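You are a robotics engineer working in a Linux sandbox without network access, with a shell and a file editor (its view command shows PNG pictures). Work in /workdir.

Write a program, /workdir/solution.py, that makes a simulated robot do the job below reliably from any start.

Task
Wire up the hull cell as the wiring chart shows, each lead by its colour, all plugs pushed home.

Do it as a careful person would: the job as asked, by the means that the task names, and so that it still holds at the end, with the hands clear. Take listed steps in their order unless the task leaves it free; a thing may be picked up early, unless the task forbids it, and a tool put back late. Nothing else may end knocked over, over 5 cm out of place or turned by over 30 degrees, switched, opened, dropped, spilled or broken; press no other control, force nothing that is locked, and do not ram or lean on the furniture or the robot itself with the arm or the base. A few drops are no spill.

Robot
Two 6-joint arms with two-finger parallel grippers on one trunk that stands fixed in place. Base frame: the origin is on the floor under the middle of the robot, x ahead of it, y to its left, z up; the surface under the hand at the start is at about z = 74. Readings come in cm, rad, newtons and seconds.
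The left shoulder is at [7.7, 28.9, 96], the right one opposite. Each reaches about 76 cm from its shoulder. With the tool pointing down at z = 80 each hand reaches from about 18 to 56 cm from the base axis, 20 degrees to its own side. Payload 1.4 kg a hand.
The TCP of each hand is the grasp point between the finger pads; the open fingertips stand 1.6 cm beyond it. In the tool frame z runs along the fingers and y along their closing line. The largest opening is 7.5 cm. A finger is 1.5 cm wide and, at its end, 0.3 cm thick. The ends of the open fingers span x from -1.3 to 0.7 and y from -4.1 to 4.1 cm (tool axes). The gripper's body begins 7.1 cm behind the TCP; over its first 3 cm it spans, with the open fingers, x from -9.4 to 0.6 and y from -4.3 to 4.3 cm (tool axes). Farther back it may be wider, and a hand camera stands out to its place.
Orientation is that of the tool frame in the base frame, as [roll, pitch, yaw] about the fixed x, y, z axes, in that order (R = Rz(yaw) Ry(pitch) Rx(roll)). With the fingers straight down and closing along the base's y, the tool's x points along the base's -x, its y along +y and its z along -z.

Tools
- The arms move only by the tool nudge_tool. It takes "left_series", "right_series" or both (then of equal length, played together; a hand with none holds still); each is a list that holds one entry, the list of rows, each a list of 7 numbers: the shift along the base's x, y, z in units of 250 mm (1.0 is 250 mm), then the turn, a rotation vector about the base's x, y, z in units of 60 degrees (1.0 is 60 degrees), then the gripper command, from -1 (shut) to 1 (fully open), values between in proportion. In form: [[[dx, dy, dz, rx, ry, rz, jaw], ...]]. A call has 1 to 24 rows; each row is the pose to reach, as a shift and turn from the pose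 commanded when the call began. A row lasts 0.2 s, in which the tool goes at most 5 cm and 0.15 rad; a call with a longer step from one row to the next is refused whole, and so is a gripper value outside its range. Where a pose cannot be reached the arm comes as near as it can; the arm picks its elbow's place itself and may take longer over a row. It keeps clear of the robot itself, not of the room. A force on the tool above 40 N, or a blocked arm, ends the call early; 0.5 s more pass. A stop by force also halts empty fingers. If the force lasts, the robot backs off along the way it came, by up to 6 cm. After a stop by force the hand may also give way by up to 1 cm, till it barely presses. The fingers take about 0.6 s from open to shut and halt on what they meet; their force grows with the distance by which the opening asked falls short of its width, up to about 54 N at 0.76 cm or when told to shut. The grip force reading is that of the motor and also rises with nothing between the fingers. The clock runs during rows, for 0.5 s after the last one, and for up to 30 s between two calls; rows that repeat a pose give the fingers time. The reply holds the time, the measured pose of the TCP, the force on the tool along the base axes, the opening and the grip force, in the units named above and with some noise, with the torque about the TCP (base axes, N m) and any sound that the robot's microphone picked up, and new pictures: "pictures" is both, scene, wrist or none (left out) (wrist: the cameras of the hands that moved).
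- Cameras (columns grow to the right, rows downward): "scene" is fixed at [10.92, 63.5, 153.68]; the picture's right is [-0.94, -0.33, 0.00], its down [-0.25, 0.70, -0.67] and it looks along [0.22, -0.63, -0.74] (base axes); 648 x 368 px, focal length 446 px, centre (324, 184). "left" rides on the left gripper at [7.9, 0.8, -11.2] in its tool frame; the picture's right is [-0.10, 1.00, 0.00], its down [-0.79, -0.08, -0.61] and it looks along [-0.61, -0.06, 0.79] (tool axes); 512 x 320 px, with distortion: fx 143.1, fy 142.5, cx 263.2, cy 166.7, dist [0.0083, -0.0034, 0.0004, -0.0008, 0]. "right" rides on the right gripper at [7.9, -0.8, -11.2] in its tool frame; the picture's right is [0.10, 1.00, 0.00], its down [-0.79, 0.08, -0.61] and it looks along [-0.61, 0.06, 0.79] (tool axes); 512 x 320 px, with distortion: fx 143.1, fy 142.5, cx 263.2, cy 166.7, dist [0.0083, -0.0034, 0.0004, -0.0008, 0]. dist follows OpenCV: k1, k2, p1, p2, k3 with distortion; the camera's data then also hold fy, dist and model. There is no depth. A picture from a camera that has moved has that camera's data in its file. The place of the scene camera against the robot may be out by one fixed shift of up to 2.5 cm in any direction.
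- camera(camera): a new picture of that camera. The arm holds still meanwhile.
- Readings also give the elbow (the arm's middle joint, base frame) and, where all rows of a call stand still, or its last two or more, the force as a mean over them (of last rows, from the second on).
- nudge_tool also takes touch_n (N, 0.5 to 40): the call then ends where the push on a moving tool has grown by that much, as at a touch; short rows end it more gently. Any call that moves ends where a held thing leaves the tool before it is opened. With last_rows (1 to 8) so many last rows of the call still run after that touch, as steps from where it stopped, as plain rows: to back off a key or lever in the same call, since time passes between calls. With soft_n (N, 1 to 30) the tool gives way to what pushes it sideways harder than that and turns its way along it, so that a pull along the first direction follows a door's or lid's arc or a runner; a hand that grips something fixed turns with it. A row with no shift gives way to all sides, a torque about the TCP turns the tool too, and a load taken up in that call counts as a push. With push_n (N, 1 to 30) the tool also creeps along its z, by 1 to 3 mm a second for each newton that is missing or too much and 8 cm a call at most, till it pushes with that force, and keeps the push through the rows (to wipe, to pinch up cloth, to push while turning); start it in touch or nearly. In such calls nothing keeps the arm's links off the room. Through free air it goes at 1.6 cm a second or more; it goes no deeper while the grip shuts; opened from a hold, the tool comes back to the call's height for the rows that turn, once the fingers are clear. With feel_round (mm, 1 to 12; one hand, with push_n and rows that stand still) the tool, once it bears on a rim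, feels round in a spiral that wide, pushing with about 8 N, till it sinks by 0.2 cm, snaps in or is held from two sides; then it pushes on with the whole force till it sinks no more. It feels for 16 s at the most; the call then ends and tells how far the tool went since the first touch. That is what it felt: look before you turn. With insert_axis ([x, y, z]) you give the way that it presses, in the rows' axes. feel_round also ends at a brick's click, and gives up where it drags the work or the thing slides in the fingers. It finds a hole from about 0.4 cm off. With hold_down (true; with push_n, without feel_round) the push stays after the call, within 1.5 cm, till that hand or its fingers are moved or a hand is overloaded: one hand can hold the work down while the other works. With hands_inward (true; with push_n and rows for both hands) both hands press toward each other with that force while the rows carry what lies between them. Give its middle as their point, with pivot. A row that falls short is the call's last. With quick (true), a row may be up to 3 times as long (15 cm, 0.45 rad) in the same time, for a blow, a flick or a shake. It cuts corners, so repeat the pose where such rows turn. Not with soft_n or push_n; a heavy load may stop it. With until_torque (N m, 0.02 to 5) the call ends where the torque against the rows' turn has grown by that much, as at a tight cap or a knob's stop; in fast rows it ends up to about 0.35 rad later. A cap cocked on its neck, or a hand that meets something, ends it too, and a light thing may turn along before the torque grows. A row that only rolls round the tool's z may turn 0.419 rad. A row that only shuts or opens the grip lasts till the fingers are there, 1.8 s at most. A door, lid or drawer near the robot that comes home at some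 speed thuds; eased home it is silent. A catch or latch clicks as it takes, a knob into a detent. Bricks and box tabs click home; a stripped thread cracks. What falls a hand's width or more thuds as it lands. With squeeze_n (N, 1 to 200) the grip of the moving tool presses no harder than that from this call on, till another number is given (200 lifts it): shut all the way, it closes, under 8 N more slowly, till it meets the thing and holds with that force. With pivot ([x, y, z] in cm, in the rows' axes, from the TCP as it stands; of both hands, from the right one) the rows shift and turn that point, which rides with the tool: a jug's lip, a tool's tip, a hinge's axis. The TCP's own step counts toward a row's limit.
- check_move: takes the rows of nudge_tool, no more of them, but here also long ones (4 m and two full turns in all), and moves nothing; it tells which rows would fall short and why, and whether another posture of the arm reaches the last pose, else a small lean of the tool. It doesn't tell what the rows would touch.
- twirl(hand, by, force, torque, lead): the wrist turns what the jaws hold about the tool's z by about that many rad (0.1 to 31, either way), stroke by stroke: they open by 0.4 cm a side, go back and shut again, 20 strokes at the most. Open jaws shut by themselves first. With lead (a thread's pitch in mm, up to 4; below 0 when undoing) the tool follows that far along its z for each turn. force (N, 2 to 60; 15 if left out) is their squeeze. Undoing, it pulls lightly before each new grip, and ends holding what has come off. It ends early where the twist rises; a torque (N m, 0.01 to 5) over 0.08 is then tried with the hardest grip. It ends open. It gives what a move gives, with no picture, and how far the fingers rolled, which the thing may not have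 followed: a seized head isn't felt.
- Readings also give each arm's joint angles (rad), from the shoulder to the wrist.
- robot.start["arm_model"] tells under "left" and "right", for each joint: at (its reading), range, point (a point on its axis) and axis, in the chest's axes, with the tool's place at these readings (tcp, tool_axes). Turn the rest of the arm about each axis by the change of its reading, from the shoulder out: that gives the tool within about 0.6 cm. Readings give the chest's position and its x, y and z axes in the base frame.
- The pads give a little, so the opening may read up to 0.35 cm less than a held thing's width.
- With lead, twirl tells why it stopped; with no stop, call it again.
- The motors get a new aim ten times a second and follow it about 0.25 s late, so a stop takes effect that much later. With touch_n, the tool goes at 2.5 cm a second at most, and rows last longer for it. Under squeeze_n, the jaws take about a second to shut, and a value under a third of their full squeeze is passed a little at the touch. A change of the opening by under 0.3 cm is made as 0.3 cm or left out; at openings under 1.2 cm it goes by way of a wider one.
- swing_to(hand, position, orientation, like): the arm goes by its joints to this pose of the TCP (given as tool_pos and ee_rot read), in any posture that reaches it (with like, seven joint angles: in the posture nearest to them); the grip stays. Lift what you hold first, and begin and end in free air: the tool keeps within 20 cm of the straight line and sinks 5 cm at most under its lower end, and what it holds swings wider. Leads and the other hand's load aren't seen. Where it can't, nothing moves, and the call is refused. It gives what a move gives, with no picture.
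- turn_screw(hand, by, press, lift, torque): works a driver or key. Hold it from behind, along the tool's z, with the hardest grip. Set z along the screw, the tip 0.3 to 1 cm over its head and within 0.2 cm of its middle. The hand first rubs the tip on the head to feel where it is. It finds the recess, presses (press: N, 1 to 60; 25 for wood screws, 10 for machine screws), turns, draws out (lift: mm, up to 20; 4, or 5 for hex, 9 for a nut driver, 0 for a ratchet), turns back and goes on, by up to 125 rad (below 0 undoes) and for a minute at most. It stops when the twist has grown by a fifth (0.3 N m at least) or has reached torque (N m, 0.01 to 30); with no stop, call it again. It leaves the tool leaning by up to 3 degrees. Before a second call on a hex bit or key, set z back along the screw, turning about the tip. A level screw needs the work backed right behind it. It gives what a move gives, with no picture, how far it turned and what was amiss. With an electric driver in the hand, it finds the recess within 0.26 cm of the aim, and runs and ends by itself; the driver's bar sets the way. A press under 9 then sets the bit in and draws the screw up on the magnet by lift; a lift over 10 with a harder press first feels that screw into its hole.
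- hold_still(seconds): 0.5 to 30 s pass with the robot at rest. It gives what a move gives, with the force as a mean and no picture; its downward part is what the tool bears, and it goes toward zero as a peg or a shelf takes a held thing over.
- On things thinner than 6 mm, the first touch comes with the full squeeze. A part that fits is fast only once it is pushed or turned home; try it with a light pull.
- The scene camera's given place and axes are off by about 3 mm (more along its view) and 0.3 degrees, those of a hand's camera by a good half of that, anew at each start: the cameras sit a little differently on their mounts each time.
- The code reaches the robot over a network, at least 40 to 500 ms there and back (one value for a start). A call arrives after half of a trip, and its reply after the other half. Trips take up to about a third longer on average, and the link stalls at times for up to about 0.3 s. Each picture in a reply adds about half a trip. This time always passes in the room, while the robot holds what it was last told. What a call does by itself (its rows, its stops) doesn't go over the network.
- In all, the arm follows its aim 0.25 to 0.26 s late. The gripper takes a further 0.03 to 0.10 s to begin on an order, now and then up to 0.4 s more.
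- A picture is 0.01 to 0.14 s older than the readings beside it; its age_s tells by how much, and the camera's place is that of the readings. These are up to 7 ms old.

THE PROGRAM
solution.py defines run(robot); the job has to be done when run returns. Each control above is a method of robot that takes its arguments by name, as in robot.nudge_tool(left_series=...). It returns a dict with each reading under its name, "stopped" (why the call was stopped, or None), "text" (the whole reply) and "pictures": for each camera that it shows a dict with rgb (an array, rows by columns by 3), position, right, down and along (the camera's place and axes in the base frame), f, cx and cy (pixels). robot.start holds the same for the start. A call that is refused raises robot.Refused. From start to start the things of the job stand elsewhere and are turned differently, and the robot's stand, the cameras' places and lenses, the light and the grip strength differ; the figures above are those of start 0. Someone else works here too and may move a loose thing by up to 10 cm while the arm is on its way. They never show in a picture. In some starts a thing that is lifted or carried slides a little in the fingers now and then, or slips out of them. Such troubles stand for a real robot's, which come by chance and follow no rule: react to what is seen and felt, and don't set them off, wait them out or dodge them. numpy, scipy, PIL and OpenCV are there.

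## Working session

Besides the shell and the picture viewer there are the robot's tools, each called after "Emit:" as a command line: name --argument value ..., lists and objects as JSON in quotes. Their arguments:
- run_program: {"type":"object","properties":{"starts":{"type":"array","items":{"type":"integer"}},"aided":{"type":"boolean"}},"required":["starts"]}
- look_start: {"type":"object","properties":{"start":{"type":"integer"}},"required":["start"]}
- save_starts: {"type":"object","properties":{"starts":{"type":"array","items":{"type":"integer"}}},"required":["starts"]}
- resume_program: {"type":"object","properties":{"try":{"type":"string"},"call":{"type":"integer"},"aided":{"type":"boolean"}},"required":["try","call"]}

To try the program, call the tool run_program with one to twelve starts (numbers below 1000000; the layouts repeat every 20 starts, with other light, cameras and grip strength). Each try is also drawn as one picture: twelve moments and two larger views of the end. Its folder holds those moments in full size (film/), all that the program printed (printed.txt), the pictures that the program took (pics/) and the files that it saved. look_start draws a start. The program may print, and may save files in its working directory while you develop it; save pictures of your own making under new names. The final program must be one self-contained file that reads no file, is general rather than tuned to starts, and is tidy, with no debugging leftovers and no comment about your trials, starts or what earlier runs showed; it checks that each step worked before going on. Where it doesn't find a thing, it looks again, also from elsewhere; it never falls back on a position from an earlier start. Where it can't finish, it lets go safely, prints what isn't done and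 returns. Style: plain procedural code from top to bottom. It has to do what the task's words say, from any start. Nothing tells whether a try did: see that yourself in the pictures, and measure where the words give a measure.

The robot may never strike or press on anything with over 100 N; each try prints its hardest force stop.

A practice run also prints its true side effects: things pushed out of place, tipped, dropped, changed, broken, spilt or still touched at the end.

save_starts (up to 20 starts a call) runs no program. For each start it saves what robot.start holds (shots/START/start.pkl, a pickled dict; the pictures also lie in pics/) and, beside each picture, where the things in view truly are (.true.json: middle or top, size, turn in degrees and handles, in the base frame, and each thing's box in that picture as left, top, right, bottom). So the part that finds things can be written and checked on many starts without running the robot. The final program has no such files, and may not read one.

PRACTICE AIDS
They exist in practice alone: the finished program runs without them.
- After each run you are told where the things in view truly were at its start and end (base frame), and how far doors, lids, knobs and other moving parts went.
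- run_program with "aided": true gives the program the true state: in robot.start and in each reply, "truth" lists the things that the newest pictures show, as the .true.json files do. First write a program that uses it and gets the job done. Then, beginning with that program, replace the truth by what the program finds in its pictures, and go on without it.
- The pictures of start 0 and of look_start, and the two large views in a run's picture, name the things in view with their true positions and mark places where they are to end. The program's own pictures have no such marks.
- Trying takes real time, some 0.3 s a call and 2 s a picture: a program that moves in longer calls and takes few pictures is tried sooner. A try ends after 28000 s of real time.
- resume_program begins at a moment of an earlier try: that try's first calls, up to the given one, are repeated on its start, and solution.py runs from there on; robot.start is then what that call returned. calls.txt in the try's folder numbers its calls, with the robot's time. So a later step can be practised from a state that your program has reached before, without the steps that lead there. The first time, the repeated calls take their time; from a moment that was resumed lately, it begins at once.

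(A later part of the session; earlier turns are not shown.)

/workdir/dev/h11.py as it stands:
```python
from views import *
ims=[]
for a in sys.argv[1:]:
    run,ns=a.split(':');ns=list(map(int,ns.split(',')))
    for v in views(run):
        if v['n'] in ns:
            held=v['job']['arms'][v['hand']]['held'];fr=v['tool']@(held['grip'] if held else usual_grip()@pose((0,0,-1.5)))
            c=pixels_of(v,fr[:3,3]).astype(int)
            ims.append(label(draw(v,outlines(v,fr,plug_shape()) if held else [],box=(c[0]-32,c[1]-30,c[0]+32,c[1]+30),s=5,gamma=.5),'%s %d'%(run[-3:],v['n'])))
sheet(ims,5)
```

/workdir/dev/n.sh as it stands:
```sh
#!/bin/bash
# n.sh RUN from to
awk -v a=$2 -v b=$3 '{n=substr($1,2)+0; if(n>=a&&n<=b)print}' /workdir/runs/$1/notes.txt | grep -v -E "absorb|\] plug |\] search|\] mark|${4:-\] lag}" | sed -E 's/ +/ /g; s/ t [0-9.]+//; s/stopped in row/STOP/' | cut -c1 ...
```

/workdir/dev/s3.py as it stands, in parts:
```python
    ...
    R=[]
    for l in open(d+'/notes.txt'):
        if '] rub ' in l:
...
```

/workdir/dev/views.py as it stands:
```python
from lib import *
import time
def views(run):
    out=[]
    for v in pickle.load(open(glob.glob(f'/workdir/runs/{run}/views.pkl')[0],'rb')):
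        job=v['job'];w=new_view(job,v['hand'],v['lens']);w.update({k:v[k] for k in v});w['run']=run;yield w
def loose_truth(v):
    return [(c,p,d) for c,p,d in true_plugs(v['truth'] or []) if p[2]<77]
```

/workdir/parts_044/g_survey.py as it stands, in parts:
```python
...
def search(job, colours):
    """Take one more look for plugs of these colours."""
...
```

Emit:
run_program --starts '[283,303,323,202,222,205,208,217,200,201,213,216]' --aided true

```text
start 283: the program ran to its end; ended at 1084 s after 472 calls; force stops 0; side effects: none; picture: runs/048_start283/film.png
truly, at the start (base frame, cm): red lead middle [28.5, 11.0, 74.3]; red plug middle [29.1, 38.6, 74.7], turned 62.0 degrees; red plug middle [27.6, -16.7, 74.7], turned 96.0 degrees; yellow lead middle [32.6, 5.1, 74.3]; yellow plug middle [33.3, 24.8, 74.7], turned 121.0 degrees; yellow plug middle [32.1, -14.6, 74.7], turned 98.0 degrees; black lead middle [47.0, 23.0, 74.3]; black plug middle [50.0, 46.5, 74.8], turned 82.0 degrees; black plug middle [43.9, -0.5, 74.7], turned 82.0 degrees; blue lead middle [41.1, 7.7, 74.3]; blue plug middle [41.6, 31.4, 74.7], turned 93.0 degrees; blue plug middle [40.7, -16.0, 74.7], turned 93.0 degrees; rectifier middle [53.9, 31.0, 79.2], turned -83.0 degrees; hull cell middle [53.8, 11.0, 81.1], turned -89.0 degrees; ammeter middle [55.2, -7.6, 80.4], turned -97.0 degrees; green specimen middle [38.5, 56.0, 75.2], turned 58.0 degrees
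truly, at the end (base frame, cm): red lead middle [34.1, 4.8, 75.9]; red plug middle [45.2, 22.5, 78.3], turned 97.0 degrees; red plug middle [48.1, -9.8, 78.2], turned 86.0 degrees; yellow lead middle [37.2, 1.4, 76.2]; yellow plug middle [46.6, 5.4, 78.2], turned 80.0 degrees; yellow plug middle [48.8, -3.9, 78.2], turned -143.0 degrees; black lead middle [42.7, 30.4, 76.3]; black plug middle [42.5, 33.1, 78.3], turned -117.0 degrees; black plug middle [46.4, 16.4, 78.2], turned 165.0 degrees; blue lead middle [33.0, 18.2, 76.0]; blue plug middle [43.9, 27.8, 78.3], turned 80.0 degrees; blue plug middle [46.5, 10.9, 78.2], turned 115.0 degrees; green specimen middle [38.5, 56.0, 75.2], turned 58.0 degrees; black specimen middle [38.5, 62.0, 75.2], turned -90.0 degrees; green specimen middle [45.5, 56.0, 75.2], turned -53.0 degrees; red specimen middle [45.5, 62.0, 75.2], turned 95.0 degrees
All leads are wired as the chart shows, and each plug has snapped home.
[472] plugged 8 steps 14 cpu 53 ["this hand can't take the plu"]

start 303: the program ran to its end; ended at 1006 s after 438 calls; force stops 0; side effects: none; picture: runs/048_start303/film.png
truly, at the start (base frame, cm): red lead middle [28.5, 11.0, 74.3]; red plug middle [29.1, 38.6, 74.7], turned 62.0 degrees; red plug middle [27.6, -16.7, 74.7], turned 96.0 degrees; yellow lead middle [32.6, 5.1, 74.3]; yellow plug middle [33.3, 24.8, 74.7], turned 121.0 degrees; yellow plug middle [32.1, -14.6, 74.7], turned 98.0 degrees; black lead middle [47.0, 23.0, 74.3]; black plug middle [50.0, 46.5, 74.8], turned 82.0 degrees; black plug middle [43.9, -0.5, 74.7], turned 82.0 degrees; blue lead middle [41.1, 7.7, 74.3]; blue plug middle [41.6, 31.4, 74.7], turned 93.0 degrees; blue plug middle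 [40.7, -16.0, 74.7], turned 93.0 degrees; rectifier middle [53.9, 31.0, 79.2], turned -83.0 degrees; hull cell middle [53.8, 11.0, 81.1], turned -89.0 degrees; ammeter middle [55.2, -7.6, 80.4], turned -97.0 degrees; green specimen middle [38.5, 56.0, 75.2], turned 58.0 degrees
truly, at the end (base frame, cm): red lead middle [34.4, 4.9, 75.9]; red plug middle [45.7, 22.6, 78.3], turned -170.0 degrees; red plug middle [48.1, -9.8, 78.2], turned 104.0 degrees; yellow lead middle [37.2, 1.0, 76.2]; yellow plug middle [46.6, 5.2, 78.2], turned 78.0 degrees; yellow plug middle [48.8, -3.9, 78.2], turned 96.0 degrees; black lead middle [43.6, 29.5, 76.4]; black plug middle [43.1, 33.3, 78.3], turned -77.0 degrees; black plug middle [46.3, 16.3, 78.2], turned -106.0 degrees; blue lead middle [33.3, 18.6, 76.0]; blue plug middle [44.4, 28.0, 78.3], turned 105.0 degrees; blue plug middle [46.5, 10.7, 78.2], turned 123.0 degrees; green specimen middle [38.5, 56.0, 75.2], turned 58.0 degrees; black specimen middle [38.5, 62.0, 75.2], turned -90.0 degrees; green specimen middle [45.5, 56.0, 75.2], turned -53.0 degrees; red specimen middle [45.5, 62.0, 75.2], turned 95.0 degrees
All leads are wired as the chart shows, and each plug has snapped home.
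[438] plugged 8 steps 12 cpu 43 []

start 323: the program ran to its end; ended at 1300 s after 553 calls; force stops 0; side effects: none; picture: runs/048_start323/film.png
truly, at the start (base frame, cm): red lead middle [28.5, 11.0, 74.3]; red plug middle [29.1, 38.7, 74.7], turned 62.0 degrees; red plug middle [27.6, -16.7, 74.7], turned 96.0 degrees; yellow lead middle [32.6, 5.1, 74.3]; yellow plug middle [33.3, 24.8, 74.7], turned 121.0 degrees; yellow plug middle [32.1, -14.6, 74.7], turned 98.0 degrees; black lead middle [47.0, 23.0, 74.3]; black plug middle [49.9, 46.5, 74.8], turned 82.0 degrees; black plug middle [43.9, -0.5, 74.7], turned 82.0 degrees; blue lead middle [41.0, 7.7, 74.3]; blue plug middle [41.6, 31.4, 74.7], turned 93.0 degrees; blue plug middle [40.7, -16.0, 74.7], turned 93.0 degrees; rectifier middle [53.8, 31.0, 79.2], turned -83.0 degrees; hull cell middle [53.8, 11.0, 81.1], turned -89.0 degrees; ammeter middle [55.2, -7.6, 80.4], turned -97.0 degrees; green specimen middle [38.5, 56.0, 75.2], turned 58.0 degrees
truly, at the end (base frame, cm): red lead middle [34.2, 4.8, 75.8]; red plug middle [45.3, 22.5, 78.3], turned 95.0 degrees; red plug middle [48.2, -9.8, 78.2], turned 95.0 degrees; yellow lead middle [37.4, 1.1, 76.2]; yellow plug middle [46.9, 5.1, 78.2], turned 85.0 degrees; yellow plug middle [48.9, -3.8, 78.2], turned -135.0 degrees; black lead middle [42.3, 29.2, 75.4]; black plug middle [42.6, 33.1, 78.3], turned -88.0 degrees; black plug middle [46.5, 16.1, 78.2], turned 146.0 degrees; blue lead middle [33.2, 18.4, 75.9]; blue plug middle [43.9, 27.8, 78.3], turned -65.0 degrees; blue plug middle [46.7, 10.6, 78.2], turned 109.0 degrees; green specimen middle [38.5, 56.0, 75.2], turned 58.0 degrees; black specimen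 middle [38.5, 62.0, 75.2], turned -90.0 degrees; green specimen middle [45.5, 56.0, 75.2], turned -53.0 degrees; red specimen middle [45.5, 62.0, 75.2], turned 95.0 degrees
All leads are wired as the chart shows, and each plug has snapped home.
[553] plugged 8 steps 17 cpu 67 []

start 202: the program ran to its end; ended at 975 s after 423 calls; force stops 0; side effects: none; picture: runs/048_start202/film.png
truly, at the start (base frame, cm): red lead middle [21.0, 4.7, 74.3]; red plug middle [23.7, 32.3, 74.7], turned 58.0 degrees; red plug middle [18.1, -22.8, 74.7], turned 92.0 degrees; yellow lead middle [24.9, -0.2, 74.3]; yellow plug middle [27.5, 19.3, 74.7], turned 115.0 degrees; yellow plug middle [22.4, -19.7, 74.7], turned 92.0 degrees; black lead middle [31.0, 7.5, 74.3]; black plug middle [28.7, 31.1, 74.7], turned 77.0 degrees; black plug middle [33.2, -16.1, 74.7], turned 89.0 degrees; blue lead middle [33.9, -8.7, 74.3]; blue plug middle [33.4, 15.0, 74.7], turned 95.0 degrees; blue plug middle [34.5, -32.4, 74.7], turned 94.0 degrees; ammeter middle [50.1, -23.2, 80.4], turned -102.0 degrees; hull cell middle [52.8, -4.9, 81.1], turned -97.0 degrees; rectifier middle [49.7, 18.3, 79.1], turned -72.0 degrees; wiring chart middle [71.8, -4.3, 91.8], turned -94.0 degrees
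truly, at the end (base frame, cm): red lead middle [30.8, -6.9, 75.9]; red plug middle [42.6, 10.2, 78.2], turned 52.0 degrees; yellow lead middle [37.2, -7.5, 77.1]; yellow plug middle [44.9, -9.4, 78.2], turned 78.0 degrees; yellow plug middle [44.4, -18.5, 78.2], turned -105.0 degrees; black lead middle [35.2, 4.6, 76.7]; black plug middle [39.2, 20.6, 78.2], turned 92.0 degrees; black plug middle [46.3, 1.5, 78.2], turned 118.0 degrees; blue lead middle [34.1, 1.5, 76.2]; blue plug middle [40.9, 15.4, 78.2], turned 99.0 degrees; blue plug middle [45.6, -4.0, 78.2], turned 93.0 degrees; green specimen middle [33.5, 41.0, 75.2], turned 58.0 degrees; black specimen middle [33.5, 47.0, 75.2], turned -90.0 degrees; thread guard middle [25.0, 56.5, 75.0], turned 180.0 degrees; green specimen middle [40.5, 41.0, 75.2], turned -53.0 degrees; red specimen middle [40.5, 47.0, 75.2], turned 95.0 degrees
While freeing the right hand: right hand out of reach, approached as far as the arm can
All leads are wired as the chart shows, and each plug has snapped home.
[423] plugged 8 steps 13 cpu 46 ["this hand can't take the plu", 'right hand out of reach, app', "the fingers didn't shut on t"]

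start 222: the program ran to its end; ended at 922 s after 405 calls; force stops 0; side effects: none; picture: runs/048_start222/film.png
truly, at the start (base frame, cm): red lead middle [21.0, 4.7, 74.3]; red plug middle [23.7, 32.3, 74.7], turned 58.0 degrees; red plug middle [18.1, -22.8, 74.7], turned 92.0 degrees; yellow lead middle [24.9, -0.2, 74.3]; yellow plug middle [27.5, 19.3, 74.7], turned 115.0 degrees; yellow plug middle [22.4, -19.7, 74.7], turned 92.0 degrees; black lead middle [31.0, 7.5, 74.3]; black plug middle [28.7, 31.1, 74.7], turned 77.0 degrees; black plug middle [33.2, -16.1, 74.7], turned 89.0 degrees; blue lead middle [33.9, -8.7, 74.3]; blue plug middle [33.4, 15.0, 74.7], turned 95.0 degrees; blue plug middle [34.5, -32.4, 74.7], turned 94.0 degrees; ammeter middle [50.1, -23.2, 80.4], turned -102.0 degrees; rectifier middle [49.7, 18.3, 79.1], turned -72.0 degrees; hull cell middle [52.8, -4.9, 81.1], turned -97.0 degrees; green specimen middle [33.5, 41.0, 75.2], turned 58.0 degrees
truly, at the end (base frame, cm): red lead middle [30.7, -8.7, 75.7]; red plug middle [42.6, 10.2, 78.2], turned 98.0 degrees; red plug middle [42.8, -24.7, 78.2], turned -86.0 degrees; yellow lead middle [34.2, -11.8, 76.2]; yellow plug middle [44.9, -9.4, 78.2], turned -22.0 degrees; yellow plug middle [44.1, -18.8, 78.2], turned 89.0 degrees; black lead middle [31.4, 7.7, 76.1]; black plug middle [39.2, 20.7, 78.2], turned 98.0 degrees; black plug middle [46.3, 1.5, 78.2], turned 130.0 degrees; blue lead middle [31.3, 4.5, 75.8]; blue plug middle [40.9, 15.4, 78.2], turned -53.0 degrees; blue plug middle [45.6, -4.0, 78.2], turned -114.0 degrees; green specimen middle [33.5, 41.0, 75.2], turned 58.0 degrees; black specimen middle [33.5, 47.0, 75.2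], turned -90.0 degrees; thread guard middle [25.0, 56.5, 75.0], turned 180.0 degrees; green specimen middle [40.5, 41.0, 75.2], turned -53.0 degrees
All leads are wired as the chart shows, and each plug has snapped home.
[405] plugged 8 steps 11 cpu 40 ["this hand can't take the plu"]

start 205: the program ran to its end; ended at 824 s after 381 calls; force stops 0; side effects: none; picture: runs/048_start205/film.png
truly, at the start (base frame, cm): red lead middle [31.4, 10.6, 74.4]; red plug middle [38.3, 37.0, 74.7], turned 66.0 degrees; red plug middle [26.6, -16.0, 74.7], turned 116.0 degrees; yellow lead middle [29.8, 5.0, 74.4]; yellow plug middle [32.3, 23.9, 74.7], turned 46.0 degrees; yellow plug middle [32.9, -14.3, 74.7], turned 76.0 degrees; black lead middle [32.2, 10.0, 74.3]; black plug middle [28.6, 33.4, 74.7], turned 95.0 degrees; black plug middle [36.4, -13.3, 74.7], turned 77.0 degrees; blue lead middle [39.5, -1.8, 74.3]; blue plug middle [42.6, 21.7, 74.7], turned 86.0 degrees; blue plug middle [36.6, -25.3, 74.7], turned 87.0 degrees; rectifier middle [55.5, 23.7, 79.1], turned -73.0 degrees; ammeter middle [55.0, -17.0, 80.4], turned -90.0 degrees; hull cell middle [57.1, 0.9, 81.1], turned -99.0 degrees; green specimen middle [38.5, 46.0, 75.2], turned 58.0 degrees
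truly, at the end (base frame, cm): red lead middle [37.3, -1.9, 75.9]; red plug middle [48.2, 15.6, 78.2], turned 1.0 degrees; red plug middle [48.2, -20.0, 78.2], turned -109.0 degrees; yellow lead middle [38.7, -8.6, 76.0]; yellow plug middle [49.0, -3.4, 78.2], turned 21.0 degrees; yellow plug middle [48.2, -14.0, 78.2], turned 160.0 degrees; black lead middle [39.0, 11.2, 76.3]; black plug middle [44.9, 26.2, 78.2], turned 79.0 degrees; black plug middle [50.8, 7.4, 78.2], turned -173.0 degrees; blue lead middle [36.4, 10.1, 75.7]; blue plug middle [46.6, 20.9, 78.2], turned 68.0 degrees; blue plug middle [49.9, 2.0, 78.2], turned 93.0 degrees; green specimen middle [38.5, 46.0, 75.2], turned 58.0 degrees; black specimen middle [38.5, 52.0, 75.2], turned -90.0 degrees; thread guard middle [30.0, 61.5, 75.0], turned 180.0 degrees; green specimen middle [45.5, 46.0, 75.2], turned -53.0 degrees
All leads are wired as the chart shows, and each plug has snapped home.
[381] plugged 8 steps 12 cpu 39 []

start 208: the program ran to its end; ended at 932 s after 396 calls; force stops 0; side effects: none; picture: runs/048_start208/film.png
truly, at the start (base frame, cm): red lead middle [23.3, 9.3, 74.3]; red plug middle [22.0, 36.9, 74.7], turned 84.0 degrees; red plug middle [24.3, -18.4, 74.7], turned 99.0 degrees; yellow lead middle [26.7, 14.2, 74.3]; yellow plug middle [31.8, 33.2, 74.7], turned 102.0 degrees; yellow plug middle [19.6, -4.1, 74.7], turned -116.0 degrees; black lead middle [35.7, 21.5, 74.3]; black plug middle [32.0, 44.9, 74.7], turned 77.0 degrees; black plug middle [39.1, -2.0, 74.7], turned 92.0 degrees; blue lead middle [42.6, 10.4, 74.3]; blue plug middle [40.5, 34.0, 74.7], turned 99.0 degrees; blue plug middle [44.9, -13.2, 74.7], turned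 98.0 degrees; ammeter middle [54.2, -7.2, 80.4], turned -95.0 degrees; rectifier middle [55.4, 31.1, 79.1], turned -93.0 degrees; hull cell middle [53.6, 10.4, 81.1], turned -98.0 degrees; green specimen middle [38.5, 56.0, 75.2], turned 58.0 degrees
truly, at the end (base frame, cm): red lead middle [34.9, 8.2, 75.9]; red plug middle [45.8, 26.1, 78.2], turned -85.0 degrees; red plug middle [47.2, -9.6, 78.2], turned 119.0 degrees; yellow lead middle [36.3, 2.0, 76.1]; yellow plug middle [45.6, 6.0, 78.2], turned 79.0 degrees; yellow plug middle [47.7, -3.6, 78.2], turned 97.0 degrees; black lead middle [34.9, 26.9, 76.1]; black plug middle [46.4, 37.1, 78.2], turned 2.0 degrees; black plug middle [47.2, 16.9, 78.2], turned 108.0 degrees; blue lead middle [34.6, 23.2, 75.9]; blue plug middle [46.1, 31.6, 78.2], turned -50.0 degrees; blue plug middle [46.3, 11.5, 78.2], turned -110.0 degrees; green specimen middle [38.5, 56.0, 75.2], turned 58.0 degrees; black specimen middle [38.5, 62.0, 75.2], turned -90.0 degrees; green specimen middle [45.5, 56.0, 75.2], turned -53.0 degrees; red specimen middle [45.5, 62.0, 75.2], turned 95.0 degrees
All leads are wired as the chart shows, and each plug has snapped home.
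[396] plugged 8 steps 12 cpu 42 []

start 217: the program ran to its end; ended at 992 s after 401 calls; force stops 0; side effects: none; picture: runs/048_start217/film.png
truly, at the start (base frame, cm): red lead middle [21.5, 8.4, 74.3]; red plug middle [25.0, 35.9, 74.7], turned 56.0 degrees; red plug middle [17.8, -19.0, 74.7], turned 90.0 degrees; yellow lead middle [24.1, -2.0, 74.3]; yellow plug middle [25.8, 17.6, 74.7], turned 118.0 degrees; yellow plug middle [22.6, -21.7, 74.7], turned 95.0 degrees; black lead middle [30.8, 14.1, 74.3]; black plug middle [29.2, 37.7, 74.7], turned 75.0 degrees; black plug middle [32.3, -9.6, 74.7], turned 87.0 degrees; blue lead middle [35.6, -0.1, 74.3]; blue plug middle [36.5, 23.6, 74.7], turned 92.0 degrees; blue plug middle [34.8, -23.7, 74.7], turned 90.0 degrees; rectifier middle [49.1, 21.9, 79.1], turned -74.0 degrees; ammeter middle [53.3, -16.6, 80.4], turned -82.0 degrees; hull cell middle [50.5, 1.0, 81.1], turned -90.0 degrees; green specimen middle [33.5, 46.0, 75.2], turned 58.0 degrees
truly, at the end (base frame, cm): red lead middle [32.6, -5.5, 76.1]; red plug middle [41.7, 14.1, 78.2], turned -10.0 degrees; red plug middle [47.0, -20.5, 78.2], turned -82.0 degrees; yellow lead middle [34.4, -10.6, 76.0]; yellow plug middle [43.2, -4.5, 78.2], turned -5.0 degrees; yellow plug middle [46.2, -14.6, 78.2], turned 127.0 degrees; black lead middle [29.2, 12.7, 76.1]; black plug middle [38.7, 24.6, 78.2], turned 30.0 degrees; black plug middle [43.2, 6.5, 78.2], turned -116.0 degrees; blue lead middle [29.6, 8.9, 75.9]; blue plug middle [40.2, 19.3, 78.2], turned 98.0 degrees; blue plug middle [43.2, 1.0, 78.2], turned 96.0 degrees; green specimen middle [33.5, 46.0, 75.2], turned 58.0 degrees; black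 specimen middle [33.5, 52.0, 75.2], turned -90.0 degrees; green specimen middle [40.5, 46.0, 75.2], turned -53.0 degrees; red specimen middle [40.5, 52.0, 75.2], turned 95.0 degrees
All leads are wired as the chart shows, and each plug has snapped home.
[401] plugged 8 steps 10 cpu 38 ["this hand can't take the plu", 'left hand out of reach, appr']

start 200: the program ran to its end; ended at 992 s after 406 calls; force stops 0; side effects: none; picture: runs/048_start200/film.png
truly, at the start (base frame, cm): red lead middle [19.5, -0.8, 74.3]; red plug middle [18.5, 26.9, 74.7], turned 66.0 degrees; red plug middle [20.2, -28.5, 74.7], turned 100.0 degrees; yellow lead middle [23.6, 3.4, 74.3]; yellow plug middle [23.0, 23.1, 74.7], turned 125.0 degrees; yellow plug middle [24.3, -16.3, 74.7], turned 101.0 degrees; black lead middle [43.1, 14.0, 74.3]; black plug middle [46.4, 37.5, 74.7], turned 7.0 degrees; black plug middle [39.7, -9.4, 74.7], turned 56.0 degrees; blue lead middle [35.3, 2.8, 74.3]; blue plug middle [34.0, 26.4, 74.7], turned 97.0 degrees; blue plug middle [36.7, -20.9, 74.7], turned 95.0 degrees; ammeter middle [49.6, -18.5, 80.4], turned -106.0 degrees; rectifier middle [54.1, 21.0, 79.1], turned -87.0 degrees; hull cell middle [53.6, 1.4, 81.1], turned -91.0 degrees; green specimen middle [33.5, 46.0, 75.2], turned 58.0 degrees
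truly, at the end (base frame, cm): red lead middle [31.5, -1.8, 75.8]; red plug middle [45.1, 14.9, 78.2], turned 78.0 degrees; red plug middle [42.2, -19.5, 78.2], turned 82.0 degrees; yellow lead middle [34.8, -6.4, 76.1]; yellow plug middle [46.3, -4.0, 78.2], turned 83.0 degrees; yellow plug middle [43.9, -13.7, 78.2], turned 88.0 degrees; black lead middle [33.6, 14.9, 75.9]; black plug middle [44.5, 25.9, 78.2], turned 23.0 degrees; black plug middle [46.4, 7.0, 78.2], turned 98.0 degrees; blue lead middle [33.5, 11.1, 76.0]; blue plug middle [44.8, 20.4, 78.2], turned 40.0 degrees; blue plug middle [46.3, 1.5, 78.2], turned 164.0 degrees; green specimen middle [33.5, 46.1, 75.2], turned 58.0 degrees; black specimen middle [33.5, 52.0, 75.2], turned -90.0 degrees; green specimen middle [40.5, 46.0, 75.2], turned -53.0 degrees; red specimen middle [40.5, 52.0, 75.2], turned 95.0 degrees
All leads are wired as the chart shows, and each plug has snapped home.
[406] plugged 8 steps 10 cpu 53 ["this hand can't take the plu", "this hand can't take the plu", "this hand can't take the plu"]

start 201: the program ran to its end; ended at 822 s after 349 calls; force stops 0; side effects: none; picture: runs/048_start201/film.png
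truly, at the start (base frame, cm): red lead middle [36.9, 5.2, 74.4]; red plug middle [39.9, 32.6, 74.7], turned 93.0 degrees; red plug middle [31.5, -21.9, 74.7], turned 44.0 degrees; yellow lead middle [35.9, -3.8, 74.3]; yellow plug middle [33.2, 15.7, 74.7], turned 152.0 degrees; yellow plug middle [36.3, -23.4, 74.7], turned 79.0 degrees; black lead middle [38.9, -0.6, 74.4]; black plug middle [34.7, 22.5, 74.7], turned 102.0 degrees; black plug middle [40.5, -24.3, 74.7], turned 93.0 degrees; blue lead middle [45.7, 1.5, 74.3]; blue plug middle [46.0, 25.2, 74.7], turned 94.0 degrees; blue plug middle [45.6, -22.2, 74.7], turned 92.0 degrees; ammeter middle [59.3, -23.9, 80.4], turned -111.0 degrees; hull cell middle [61.0, -3.6, 81.1], turned -88.0 degrees; rectifier middle [61.2, 17.7, 79.1], turned -84.0 degrees; green specimen middle [43.5, 41.0, 75.2], turned 58.0 degrees
truly, at the end (base frame, cm): red lead middle [41.0, -4.1, 76.1]; red plug middle [52.5, 11.3, 78.2], turned -69.0 degrees; red plug middle [51.8, -24.3, 78.2], turned -110.0 degrees; yellow lead middle [43.5, -12.1, 76.4]; yellow plug middle [53.9, -9.3, 78.2], turned 89.0 degrees; yellow plug middle [53.9, -18.7, 78.2], turned -126.0 degrees; black lead middle [41.1, 9.6, 75.9]; black plug middle [51.4, 22.2, 78.2], turned -42.0 degrees; black plug middle [53.5, 1.7, 78.2], turned -118.0 degrees; blue lead middle [41.5, 7.1, 76.0]; blue plug middle [52.0, 16.7, 78.2], turned -64.0 degrees; blue plug middle [53.7, -3.8, 78.2], turned 95.0 degrees; thread guard middle [35.0, 56.5, 75.0], turned 180.0 degrees; green specimen middle [43.5, 41.0, 75.2], turned 58.0 degrees; black specimen middle [43.5, 47.0, 75.2], turned -90.0 degrees; green specimen middle [50.5, 41.0, 75.2], turned -53.0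 degrees
All leads are wired as the chart shows, and each plug has snapped home.
[349] plugged 8 steps 11 cpu 35 []

start 213: the program ran to its end; ended at 867 s after 365 calls; force stops 0; side effects: none; picture: runs/048_start213/film.png
truly, at the start (base frame, cm): red lead middle [28.1, 3.1, 74.3]; red plug middle [29.2, 30.8, 74.7], turned 62.0 degrees; red plug middle [26.9, -24.6, 74.7], turned 95.0 degrees; yellow lead middle [32.3, -6.8, 74.3]; yellow plug middle [33.6, 12.9, 74.7], turned 119.0 degrees; yellow plug middle [31.2, -26.5, 74.7], turned 96.0 degrees; black lead middle [39.3, 11.8, 74.3]; black plug middle [39.7, 35.4, 74.7], turned 70.0 degrees; black plug middle [38.8, -12.0, 74.7], turned 82.0 degrees; blue lead middle [42.3, 1.8, 74.3]; blue plug middle [43.1, 25.5, 74.7], turned 92.0 degrees; blue plug middle [41.7, -21.9, 74.7], turned 91.0 degrees; rectifier middle [56.0, 22.1, 79.1], turned -86.0 degrees; hull cell middle [54.9, 0.7, 81.1], turned -91.0 degrees; ammeter middle [52.1, -18.9, 80.4], turned -123.0 degrees; green specimen middle [38.5, 46.0, 75.2], turned 58.0 degrees
truly, at the end (base frame, cm): red lead middle [33.6, 0.6, 75.8]; red plug middle [47.0, 16.0, 78.2], turned -93.0 degrees; red plug middle [44.8, -17.7, 78.2], turned 70.0 degrees; yellow lead middle [41.4, -3.1, 79.9]; yellow plug middle [47.5, -4.7, 78.2], turned -159.0 degrees; yellow plug middle [48.0, -12.7, 78.2], turned 58.0 degrees; black lead middle [35.4, 14.9, 76.1]; black plug middle [46.3, 27.0, 78.2], turned -30.0 degrees; black plug middle [47.7, 6.3, 78.2], turned 101.0 degrees; blue lead middle [35.3, 11.2, 75.9]; blue plug middle [46.7, 21.5, 78.2], turned -75.0 degrees; blue plug middle [47.6, 0.8, 78.2], turned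 102.0 degrees; green specimen middle [38.5, 46.0, 75.2], turned 58.0 degrees; black specimen middle [38.5, 52.0, 75.2], turned -90.0 degrees; thread guard middle [30.0, 61.5, 75.0], turned 180.0 degrees; green specimen middle [45.5, 46.0, 75.2], turned -53.0 degrees
All leads are wired as the chart shows, and each plug has snapped home.
[365] plugged 8 steps 10 cpu 38 ["this hand can't take the plu", "this hand can't take the plu"]

start 216: the program ran to its end; ended at 920 s after 369 calls; force stops 0; side effects: none; picture: runs/048_start216/film.png
truly, at the start (base frame, cm): red lead middle [30.1, 9.4, 74.3]; red plug middle [32.9, 36.9, 74.7], turned 68.0 degrees; red plug middle [26.6, -18.1, 74.7], turned 89.0 degrees; yellow lead middle [31.7, 9.8, 74.3]; yellow plug middle [28.2, 29.2, 74.7], turned 134.0 degrees; yellow plug middle [35.4, -9.5, 74.7], turned 111.0 degrees; black lead middle [37.2, 1.3, 74.3]; black plug middle [33.5, 24.7, 74.7], turned 80.0 degrees; black plug middle [40.6, -22.2, 74.7], turned 92.0 degrees; blue lead middle [46.2, 17.4, 74.3]; blue plug middle [46.9, 41.1, 74.7], turned 93.0 degrees; blue plug middle [45.7, -6.3, 74.7], turned 91.0 degrees; rectifier middle [59.2, 28.1, 79.1], turned -78.0 degrees; hull cell middle [59.0, 5.1, 81.1], turned -97.0 degrees; green specimen middle [43.5, 51.0, 75.2], turned 58.0 degrees; green specimen middle [50.5, 51.0, 75.2], turned -53.0 degrees
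truly, at the end (base frame, cm): red lead middle [38.4, 4.5, 75.8]; red plug middle [51.2, 20.9, 78.2], turned -44.0 degrees; red plug middle [49.4, -14.4, 78.2], turned 108.0 degrees; yellow lead middle [40.6, -2.4, 76.2]; yellow plug middle [51.1, 0.5, 78.2], turned 78.0 degrees; yellow plug middle [50.9, -8.6, 78.2], turned 91.0 degrees; black lead middle [39.3, 18.8, 75.9]; black plug middle [49.0, 31.6, 78.2], turned 51.0 degrees; black plug middle [52.4, 11.4, 78.2], turned -126.0 degrees; blue lead middle [39.6, 17.8, 76.1]; blue plug middle [50.0, 26.3, 78.2], turned -71.0 degrees; blue plug middle [51.7, 6.0, 78.2], turned 131.0 degrees; green specimen middle [43.5, 51.0, 75.2], turned 58.0 degrees; black specimen middle [43.5, 57.0, 75.2], turned -90.0 degrees; thread guard middle [35.0, 66.5, 75.0], turned 180.0 degrees; green specimen middle [50.5, 51.0, 75.2], turned -53.0 degrees
All leads are wired as the chart shows, and each plug has snapped home.
[369] plugged 8 steps 10 cpu 34 ["the fingers didn't shut on t", 'the plug sits askew in the f']
```

```bash
cd /workdir && cp -r parts parts_048 && for s in 283 303 323; do echo == $s; grep -E "DRAWN|lies|HELD black|moved" runs/048_start$s/notes.txt | awk '{n=substr($1,2)+0; if(n>100&&n<260)print}' | sed -E 's/ +/ /g' | cut -c1-90; done; grep -h "HELD" runs/048_*/notes.txt | sed -E 's/.*true \[(-?[0-9]*)\] est (-?[0-9]+).*/\1 \2/' | awk '{d=$1-$2; h[d]++} END{for(k in h)print k,h[k]}' | sort -n | tr '\n' ';'; echo; grep -H -E "SUITED|TROUBLE|NO snap|thud" runs/048_*/notes.txt | sed -E 's/ +/ /g; s#runs/048_start##; s#/notes.txt##' | cut -c1-110
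```

```text
== 283
[106] * lies 1.61 2.50 74.73 0.00 0.00
[113] * DRAWN [43.11 40.84 84.22] 11.29 [8.8, 2.0, -10.9]
[126] * lies -0.53 -1.77 74.35 -30.00 0.00
[144] * lies -1.76 -28.22 74.81 SUITED 46.00 -14.11
[150] * DRAWN [37.04 39.37 92.29] 21.72 [6.5, -1.7, -17.9]
[154] * HELD black true [2] est -2 [-0.02 0. -0.24]
[157] * moved rectifier 6 [-0.72 -2.19 0.12]
[157] * HELD black true [2] est -1 [-0.01 -0. -0.17]
[162] * HELD black true [3] est 0 [ 0.03 0. -0.17]
[183] * lies 5.52 2.96 74.59 0.00 0.00
[220] * lies 2.93 4.62 74.57 0.00 0.00
[238] * lies 0.16 1.05 74.83 46.00 0.00
== 303
[104] * lies 1.24 1.71 74.57 0.00 0.00
[110] * DRAWN [43.41 41.13 84.75] 11.77 [10.5, 1.7, -12.8]
[123] * lies 2.03 -3.66 74.44 -30.00 0.00
[141] * lies -0.27 1.50 74.65 46.00 0.00
[147] * DRAWN [37.87 39.77 92.3 ] 21.52 [8.0, -0.4, -15.5]
[151] * HELD black true [0] est -2 [-0.02 0. -0.27]
[154] * moved rectifier 6 [-0.42 -2.14 0.12]
[154] * HELD black true [0] est -1 [-0.01 0. -0.03]
[159] * HELD black true [-1] est -1 [-0.02 0. 0.02]
[199] * lies 1.47 1.39 74.35 0.00 0.00
[215] * lies 9.54 3.29 75.10 SUITED 36.46 0.00
[249] * lies 1.74 3.44 74.79 46.00 0.00
== 323
[104] * lies -1.50 1.41 74.90 0.00 0.00
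[110] * DRAWN [42.86 40.84 84.98] 12.35 [9.6, 1.1, -11.9]
[123] * lies -1.57 -1.84 74.43 -30.00 0.00
[141] * lies -1.52 -40.83 74.97 SUITED 46.00 -20.41
[147] * DRAWN [37.3 39.6 92.48] 21.69 [4.7, -2.0, -18.2]
[151] * moved rectifier 6 [-0.44 -2.31 0.11]
[151] * HELD black true [0] est -2 [ 0.14 0. -0.44]
[154] * HELD black true [0] est -2 [ 0.17 0. -0.4 ]
[159] * HELD black true [0] est -1 [ 0.19 0. -0.39]
[174] * lies -0.89 -1.46 74.76 0.00 0.00
[199] * lies 8.56 -1.89 75.06 SUITED 37.44 0.00
-21 1;-9 1;-6 2;-5 4;-4 7;-3 6;-2 42;-1 51;0 83;1 21;2 13;3 3;4 1;
200:[283] * TROUBLE this hand can't take the plug well
200:[289] * TROUBLE this hand can't take the plug well
200:[292] * TROUBLE this hand can't take the plug well
202:[253] * lies 0.60 -27.45 75.07 SUITED 46.00 -13.72
202:[294] * TROUBLE this hand can't take the plug well
202:[365] * TROUBLE right hand out of reach, approached as far as the arm can
202:[375] * TROUBLE the fingers didn't shut on the plug alone
213:[223] * TROUBLE this hand can't take the plug well
213:[228] * TROUBLE this hand can't take the plug well
216:[175] * TROUBLE the fingers didn't shut on the plug alone
216:[197] * TROUBLE the plug sits askew in the fingers
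217:[55] * TROUBLE this hand can't take the plug well
217:[165] * NO snap False
217:[242] * lies 1.49 20.92 75.00 SUITED 46.00 10.46
217:[299] * TROUBLE left hand out of reach, approached as far as the arm can
222:[316] * TROUBLE this hand can't take the plug well
283:[144] * lies -1.76 -28.22 74.81 SUITED 46.00 -14.11
283:[296] * TROUBLE this hand can't take the plug well
303:[215] * lies 9.54 3.29 75.10 SUITED 36.46 0.00
323:[141] * lies -1.52 -40.83 74.97 SUITED 46.00 -20.41
323:[199] * lies 8.56 -1.89 75.06 SUITED 37.44 0.00
```

```bash
cd /workdir && grep -H "HELD" runs/048_*/notes.txt | sed -E 's/ +/ /g; s#runs/048_start##; s#/notes.txt##' | python3 -c "
import sys,re
for l in sys.stdin:
    m=re.search(r'true \[(-?\d+)\] est (-?\d+)',l)
    if m and abs(int(m[1])-int(m[2]))>4: print(l.strip()[:90])
"; echo; dev/n.sh 048_start217 108 185 "\] lag|settle|lying|\]  *l [0-9]" | head -60
```

```text
200:[168] * HELD blue true [0] est 6 [-0.23 -0.02 -0.27]
200:[172] * HELD blue true [0] est 5 [-0.24 0.02 -0.23]
205:[320] * HELD yellow true [-1] est 4 [-0. -0.02 0.02]
216:[115] * HELD blue true [0] est 5 [-0.2 -0.03 -0.29]
216:[193] * HELD black true [-9] est 0 [-0.12 -0. 0.09]
216:[197] * HELD black true [-9] est 12 [-0.09 -0. 0.24]
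217:[253] * HELD yellow true [1] est 7 [-0.13 0.01 -0.47]
222:[339] * HELD red true [-1] est 4 [-0.13 -0.03 -0.13]

[108] * held [0.85 0.59 0.48 0.35 0.32 0.14 0. ] [-0.02 -0.02 -0.04] [1.66 0.61 0.11]
[108] pitch 1.23
[108] * HELD blue true [-1] est 1 [-0.24 -0.02 -0.27]
[108] * sighted 0 -0.50 3 [0.51 0.58 0.47]
[112] * held [ 0.89 0.59 0.66 0.29 0.21 0.22 -0.08] [-0.01 0.01 0.03] [ 0.88 -0.21 0.23]
[112] pitch 1.01
[112] * HELD blue true [-1] est 1 [-0.25 -0.01 -0.24]
[112] * lined up True 7
[116] rub [0. 0.] [-0.14 0.19] [-1.16 0.02 0.06] [-0.28 0.11 0.01]
[116] * entered 0 [-1.16 0.02 0.06] [-0.28 0.11 0.01]
[117] * push (0, 0) 17 1.09 
[118] * push (0, 0) 21 1.32 
[119] * push (0, 0) 24 1.73 SNAP
[119] * snap True
[120] * slid 1.52
[122] * STEP black [28.7 36.9] 92 left MINUS skew/tilt/lean [0, 46, 0] clutter 0.00 cost 0.00 share 0.95 r 30
[124] * STEP black [28.6 37.18] 93 left MINUS skew/tilt/lean [0, 46, 0] clutter 0.00 cost 0.00 share 0.99 r 20
[127] close (np.float64(0.9090909090909091), array([-0.01, 0.24, 0.22]), array([28.37, 37.17, 74.84]))
[127] * lies 0.68 1.71 74.84 46.00 0.00
[130] * gently 1.38 9.90
[131] * gripped [-0.1 0. 0.11] 1.31 50.80
[132] pitch 0.68
[136] * held [ 0.28 0.24 0.08 0.07 -0.1 -0.26 -0.23] [-0.01 -0. -1.1 ] [-0.16 0.34 -0.29]
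[136] pitch 1.02
[136] * HELD black true [-1] est 1 [-0.02 -0. -1.04]
[136] * sighted 0 -0.50 2 [0.53 0.57 0.61]
[139] * held [ 0.24 0.12 0.02 -0.03 -0.21 -0.28 -0.45] [0.02 0. 0.39] [-0.06 -0.03 -0.16]
[139] pitch 0.99
[139] * HELD black true [-1] est 1 [ 0.01 0. -0.65]
[139] * lined up True 6
[143] rub [0. 0.] [-0.01 0.07] [-1.34 0.01 -0.11] [-1.18 0.15 -0.08]
[145] rub [0. 0.15] [-0.01 0.23] [-1.25 0.08 0.24] [-1.2 0.06 0.1 ]
[147] rub [-0.15 0.05] [-0.15 0.11] [-1.27 -0.12 0.02] [-1.18 -0.13 -0.11]
[149] rub [0.2 0. ] [0.05 0.1 ] [-1.34 0.16 -0.14] [-1.19 0.25 -0.16]
[151] rub [0.25 0.1 ] [0.1 0.25] [-1.36 0.33 0.26] [-1.16 0.48 0.26]
[153] rub [-0.2 0.2] [-0.22 0.21] [-1.26 -0.25 0.29] [-1.18 -0.16 0.15]
[155] rub [-0.2 -0.2] [-0.19 -0.08] [-1.27 -0.25 -0.42] [-1.2 -0.24 -0.5 ]
[157] rub [-0.3 -0.1] [-0.22 0.11] [-1.26 -0.38 -0.16] [-1.15 -0.38 -0.32]
[159] rub [0.2 0.05] [0.13 0.24] [-1.32 0.23 0.19] [-1.15 0.33 0.05]
[161] rub [ 0. -0.3] [-0.01 -0.06] [-1.29 0.1 -0.46] [-0.94 0.17 -0.63]
[163] rub [ 0.3 -0.05] [0.11 0.19] [-1.3 0.24 -0.02] [-1.17 0.37 -0.13]
[165] rub [-0.3 0.05] [-0.22 0.23] [-1.23 -0.27 0.14] [-1.18 -0.27 0.02]
[165] * NO snap False
[166] * slid -0.10
[167] * pull (0, 0) (-6, 0, 1.5) -1.97
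[170] * held [ 0.29 0.07 0.06 -0.06 -0.17 -0.34 -0.39] [-0.02 -0. -0.83] [-0. 0.08 -0.04]
[170] pitch 1.08
[170] * HELD black true [-1] est 1 [-0.03 -0. -1.48]
[170] * sighted 0 -0.50 2 [0.54 0.57 1.15]
[173] * held [ 0.11 -0.01 -0.07 -0.18 -0.23 -0.43 -0.44] [ 0.01 -0. 0.62] [-0.15 0.02 0.01]
[173] pitch 1.09
[173] * HELD black true [0] est 1 [-0. -0. -0.87]
[173] * sighted 7 7 3 [0.53 0.57 0.66]
[177] * held [ 0.2 0.04 0.04 -0.1 -0.15 -0.36 -0.4 ] [0.03 0. 0.33] [ 0.07 0.01 -0.02]
[177] pitch 1.11
[177] * HELD black true [-1] est 1 [ 0.03 0. -0.53]
[177] * lined up True 6
[181] rub [0. 0.] [-0.08 0.13] [-1.27 0.03 -0.1 ] [-1.16 0.06 -0.02]
[183] rub [-0.05 0.15] [-0.13 0.27] [-1.22 0.04 0.19] [-1.2 0.06 -0.08]
[185] rub [-0.2 0. ] [-0.27 0.16] [-1.26 -0.23 -0.17] [-1.2 -0.22 -0.33]
```

```bash
cd /workdir && dev/n.sh 048_start216 165 199 "\] lag|settle|\]  *[lr] [0-9]" 140| head -40; echo; dev/n.sh 048_start202 352 378 "\] lag|settle" | head -50
```

```text
[165] * search ['black'] True
[167] * STEP black [30.83 27.72] 80 left shift skew/tilt/lean [0, 0, 0] high clutter 0.25 cost 5.31 share 0.90 r 22
[169] * STEP black [30.92 27.81] 81 left shift skew/tilt/lean [0, 0, 0] high clutter 0.21 cost 4.12 share 0.98 r 22
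[172] lying [(59, 2), (63, -20), (61, -6), (58, 3), (57, 4), (60, 2), (60, 4), (59, 7), (63, 5), (63, 7)]
[172] close (np.float64(0.8021978021978022), array([ 0.05, 0.02, -0.05]), array([30.91, 27.87, 74.57]))
[172] * lies 1.62 2.92 74.57 0.00 0.00
[175] * gently 1.60 7.60
[175] * gripped [ 0.02 -0.01 -0.14] 1.60 7.60
[175] * TROUBLE the fingers didn't shut on the plug alone
[177] * search ['black'] True
[179] * STEP black [31.22 27.81] 78 left MINUS skew/tilt/lean [-12, 46, 0] clutter 0.45 cost 4.31 share 0.96 r 22
[181] * STEP black [31.27 27.88] 78 left MINUS skew/tilt/lean [-12, 46, 0] clutter 0.54 cost 5.08 share 0.89 r 21
[184] lying [(45, 0), (43, -1), (45, 0), (42, 0), (40, 1)]
[184] close (np.float64(0.7808219178082192), array([0. , 0.03, 0.25]), array([31.23, 27.89, 74.92]))
[184] * lies 0.00 -0.31 74.92 46.00 0.00
[187] * gently 1.37 10.50
[188] * gripped [-0.2 -0.01 -0.19] 1.31 53.50
[189] pitch 0.00
[193] * held [ 0.14 -0.03 0.01 -0.18 -0.12 -0.38 -0.46] [-0.02 -0. 0.22] [ 0.31 -0.2 -0.02]
[193] pitch -0.20
[193] * HELD black true [-9] est 0 [-0.12 -0. 0.09]
[193] * sighted 0 -0.50 3 [0.54 0.61 0.53]
[197] * held [-0.2 -0.23] [0.03 0. 0.15] [-0.33 12.07 0.04]
[197] pitch 11.87
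[197] * HELD black true [-9] est 12 [-0.09 -0. 0.24]
[197] * TROUBLE the plug sits askew in the fingers

[352] lying [(81, 1), (74, -9), (75, -6), (77, -1), (76, 0), (80, 2), (65, 8), (83, 8), (65, 16), (75, 16)]
[352] close (np.float64(0.9550561797752809), array([ 0.02, -0. , -0.07]), array([ 26.98, -14.14, 74.54]))
[352] * lies 0.74 3.18 74.54 0.00 0.00
[353] r 16 [27.76, -12.85, 77.31] F [-0.1, -0.2, -0.5] gap 2.92 0.10 
[354] r 20 [27.81, -12.6, 75.63] F [0.5, 1.0, 3.8] gap 2.92 0.10 
[355] r 3 [27.7, -12.54, 75.62] F [1.0, 0.2, 3.1] gap 1.36 9.30 
[355] * gently 1.36 9.30
[356] r 3 [27.68, -12.53, 75.62] F [1.1, 0.4, 4.3] gap 1.30 52.70 
[356] * gripped [-0.06 -0.14 -0.25] 1.30 52.70
[357] r 4 [27.54, -12.84, 81.09] F [-1.0, -0.7, -3.8] gap 1.28 52.80 
[358] r 17 [28.64, -28.77, 80.71] F [-0.8, 0.2, 2.0] gap 1.30 52.80 
[359] r 3 [28.59, -28.49, 77.34] F [-0.1, 0.3, 2.0] gap 1.30 52.60 
[360] r 19 [28.7, -28.48, 75.9] F [1.7, 0.3, 0.5] gap 1.28 53.30 
[361] r 3 [28.69, -28.43, 75.9] F [0.7, -0.3, 2.0] gap 3.18 0.10 
[362] r 6 [28.08, -28.61, 84.76] F [-0.5, 0.7, -3.5] gap 3.18 0.00 
[363] * STEP red [ 27.08 -29.71] -76 right IN skew/tilt/lean [0, 46, 0] clutter 0.00 cost 0.00 share 0.96 r 22
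[364] r 24 [23.78, -31.52, 84.22] F [-6.2, -0.7, -0.3] gap 2.88 0.10 
[365] r 24 [23.58, -30.84, 84.06] F [-3.4, -0.4, -1.5] gap 2.88 0.00 
[365] * TROUBLE right hand out of reach, approached as far as the arm can
[366] r 13 [23.69, -31.01, 84.05] F [3.7, 2.1, -2.1] gap 2.88 0.10 
[367] r 13 [23.99, -30.93, 84.13] F [-1.3, -0.2, 0.4] gap 2.88 0.10 
[367] * AIM right [2.2 3. 3.2 6.33 5.54 0.09]
[367] * STEP red [ 27.08 -29.71] -76 right IN skew/tilt/lean [0, 46, -15] clutter 0.00 cost 2.50 share 0.96 r 22
[368] r 15 [30.03, -29.09, 83.31] F [-4.8, -0.1, 0.7] gap 2.88 0.00 
[369] * STEP red [ 27. -30.11] -76 right IN skew/tilt/lean [0, 46, -15] clutter 0.00 cost 2.50 share 0.94 r 21
[370] r 7 [28.19, -26.88, 80.09] F [-4.1, -4.9, 2.2] gap 2.88 0.10 
[371] r 3 [27.74, -26.86, 77.68] F [0.2, 0.2, 1.8] gap 2.88 0.00 
[372] lying [(53, -1), (33, -15), (48, -2), (46, -1), (46, -1), (41, -1), (45, 0)]
[372] close (np.float64(0.8823529411764706), array([0.01, 0.08, 0.29]), array([ 27.09, -30.09, 74.94]))
[372] * lies -0.90 -1.14 74.94 46.00 -15.00
[373] r 15 [27.73, -26.93, 77.71] F [0.2, 0.3, -1.0] gap 2.88 0.10 
[374] r 19 [27.52, -26.93, 75.63] F [-0.7, -0.4, 3.0] gap 2.88 0.10 
[375] r 3 [27.55, -26.92, 75.58] F [0.7, 0.2, 2.2] gap 1.52 7.40 
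[375] * gently 1.52 7.40
[375] * gripped [-0.26 -0.03 -0.19] 1.52 7.40
[375] * TROUBLE the fingers didn't shut on the plug alone
[376] r 3 [27.18, -27.05, 75.69] F [-2.1, -0.8, 4.4] gap 3.20 0.00 
[377] r 5 [27.17, -27.18, 83.35] F [-0.6, -0.1, -2.4] gap 3.22 0.10 
[377] * search ['red'] True
[378] r 11 [28.44, -31.83, 84.52] F [-3.6, 1.2, -0.7] gap 7.50 0.10 
```

```bash
cd /workdir && python dev/h11.py 048_start217:136,139,170,173,177 048_start216:193,197,115 048_start200:168,172 048_start217:253
```

```text
(no output)
```

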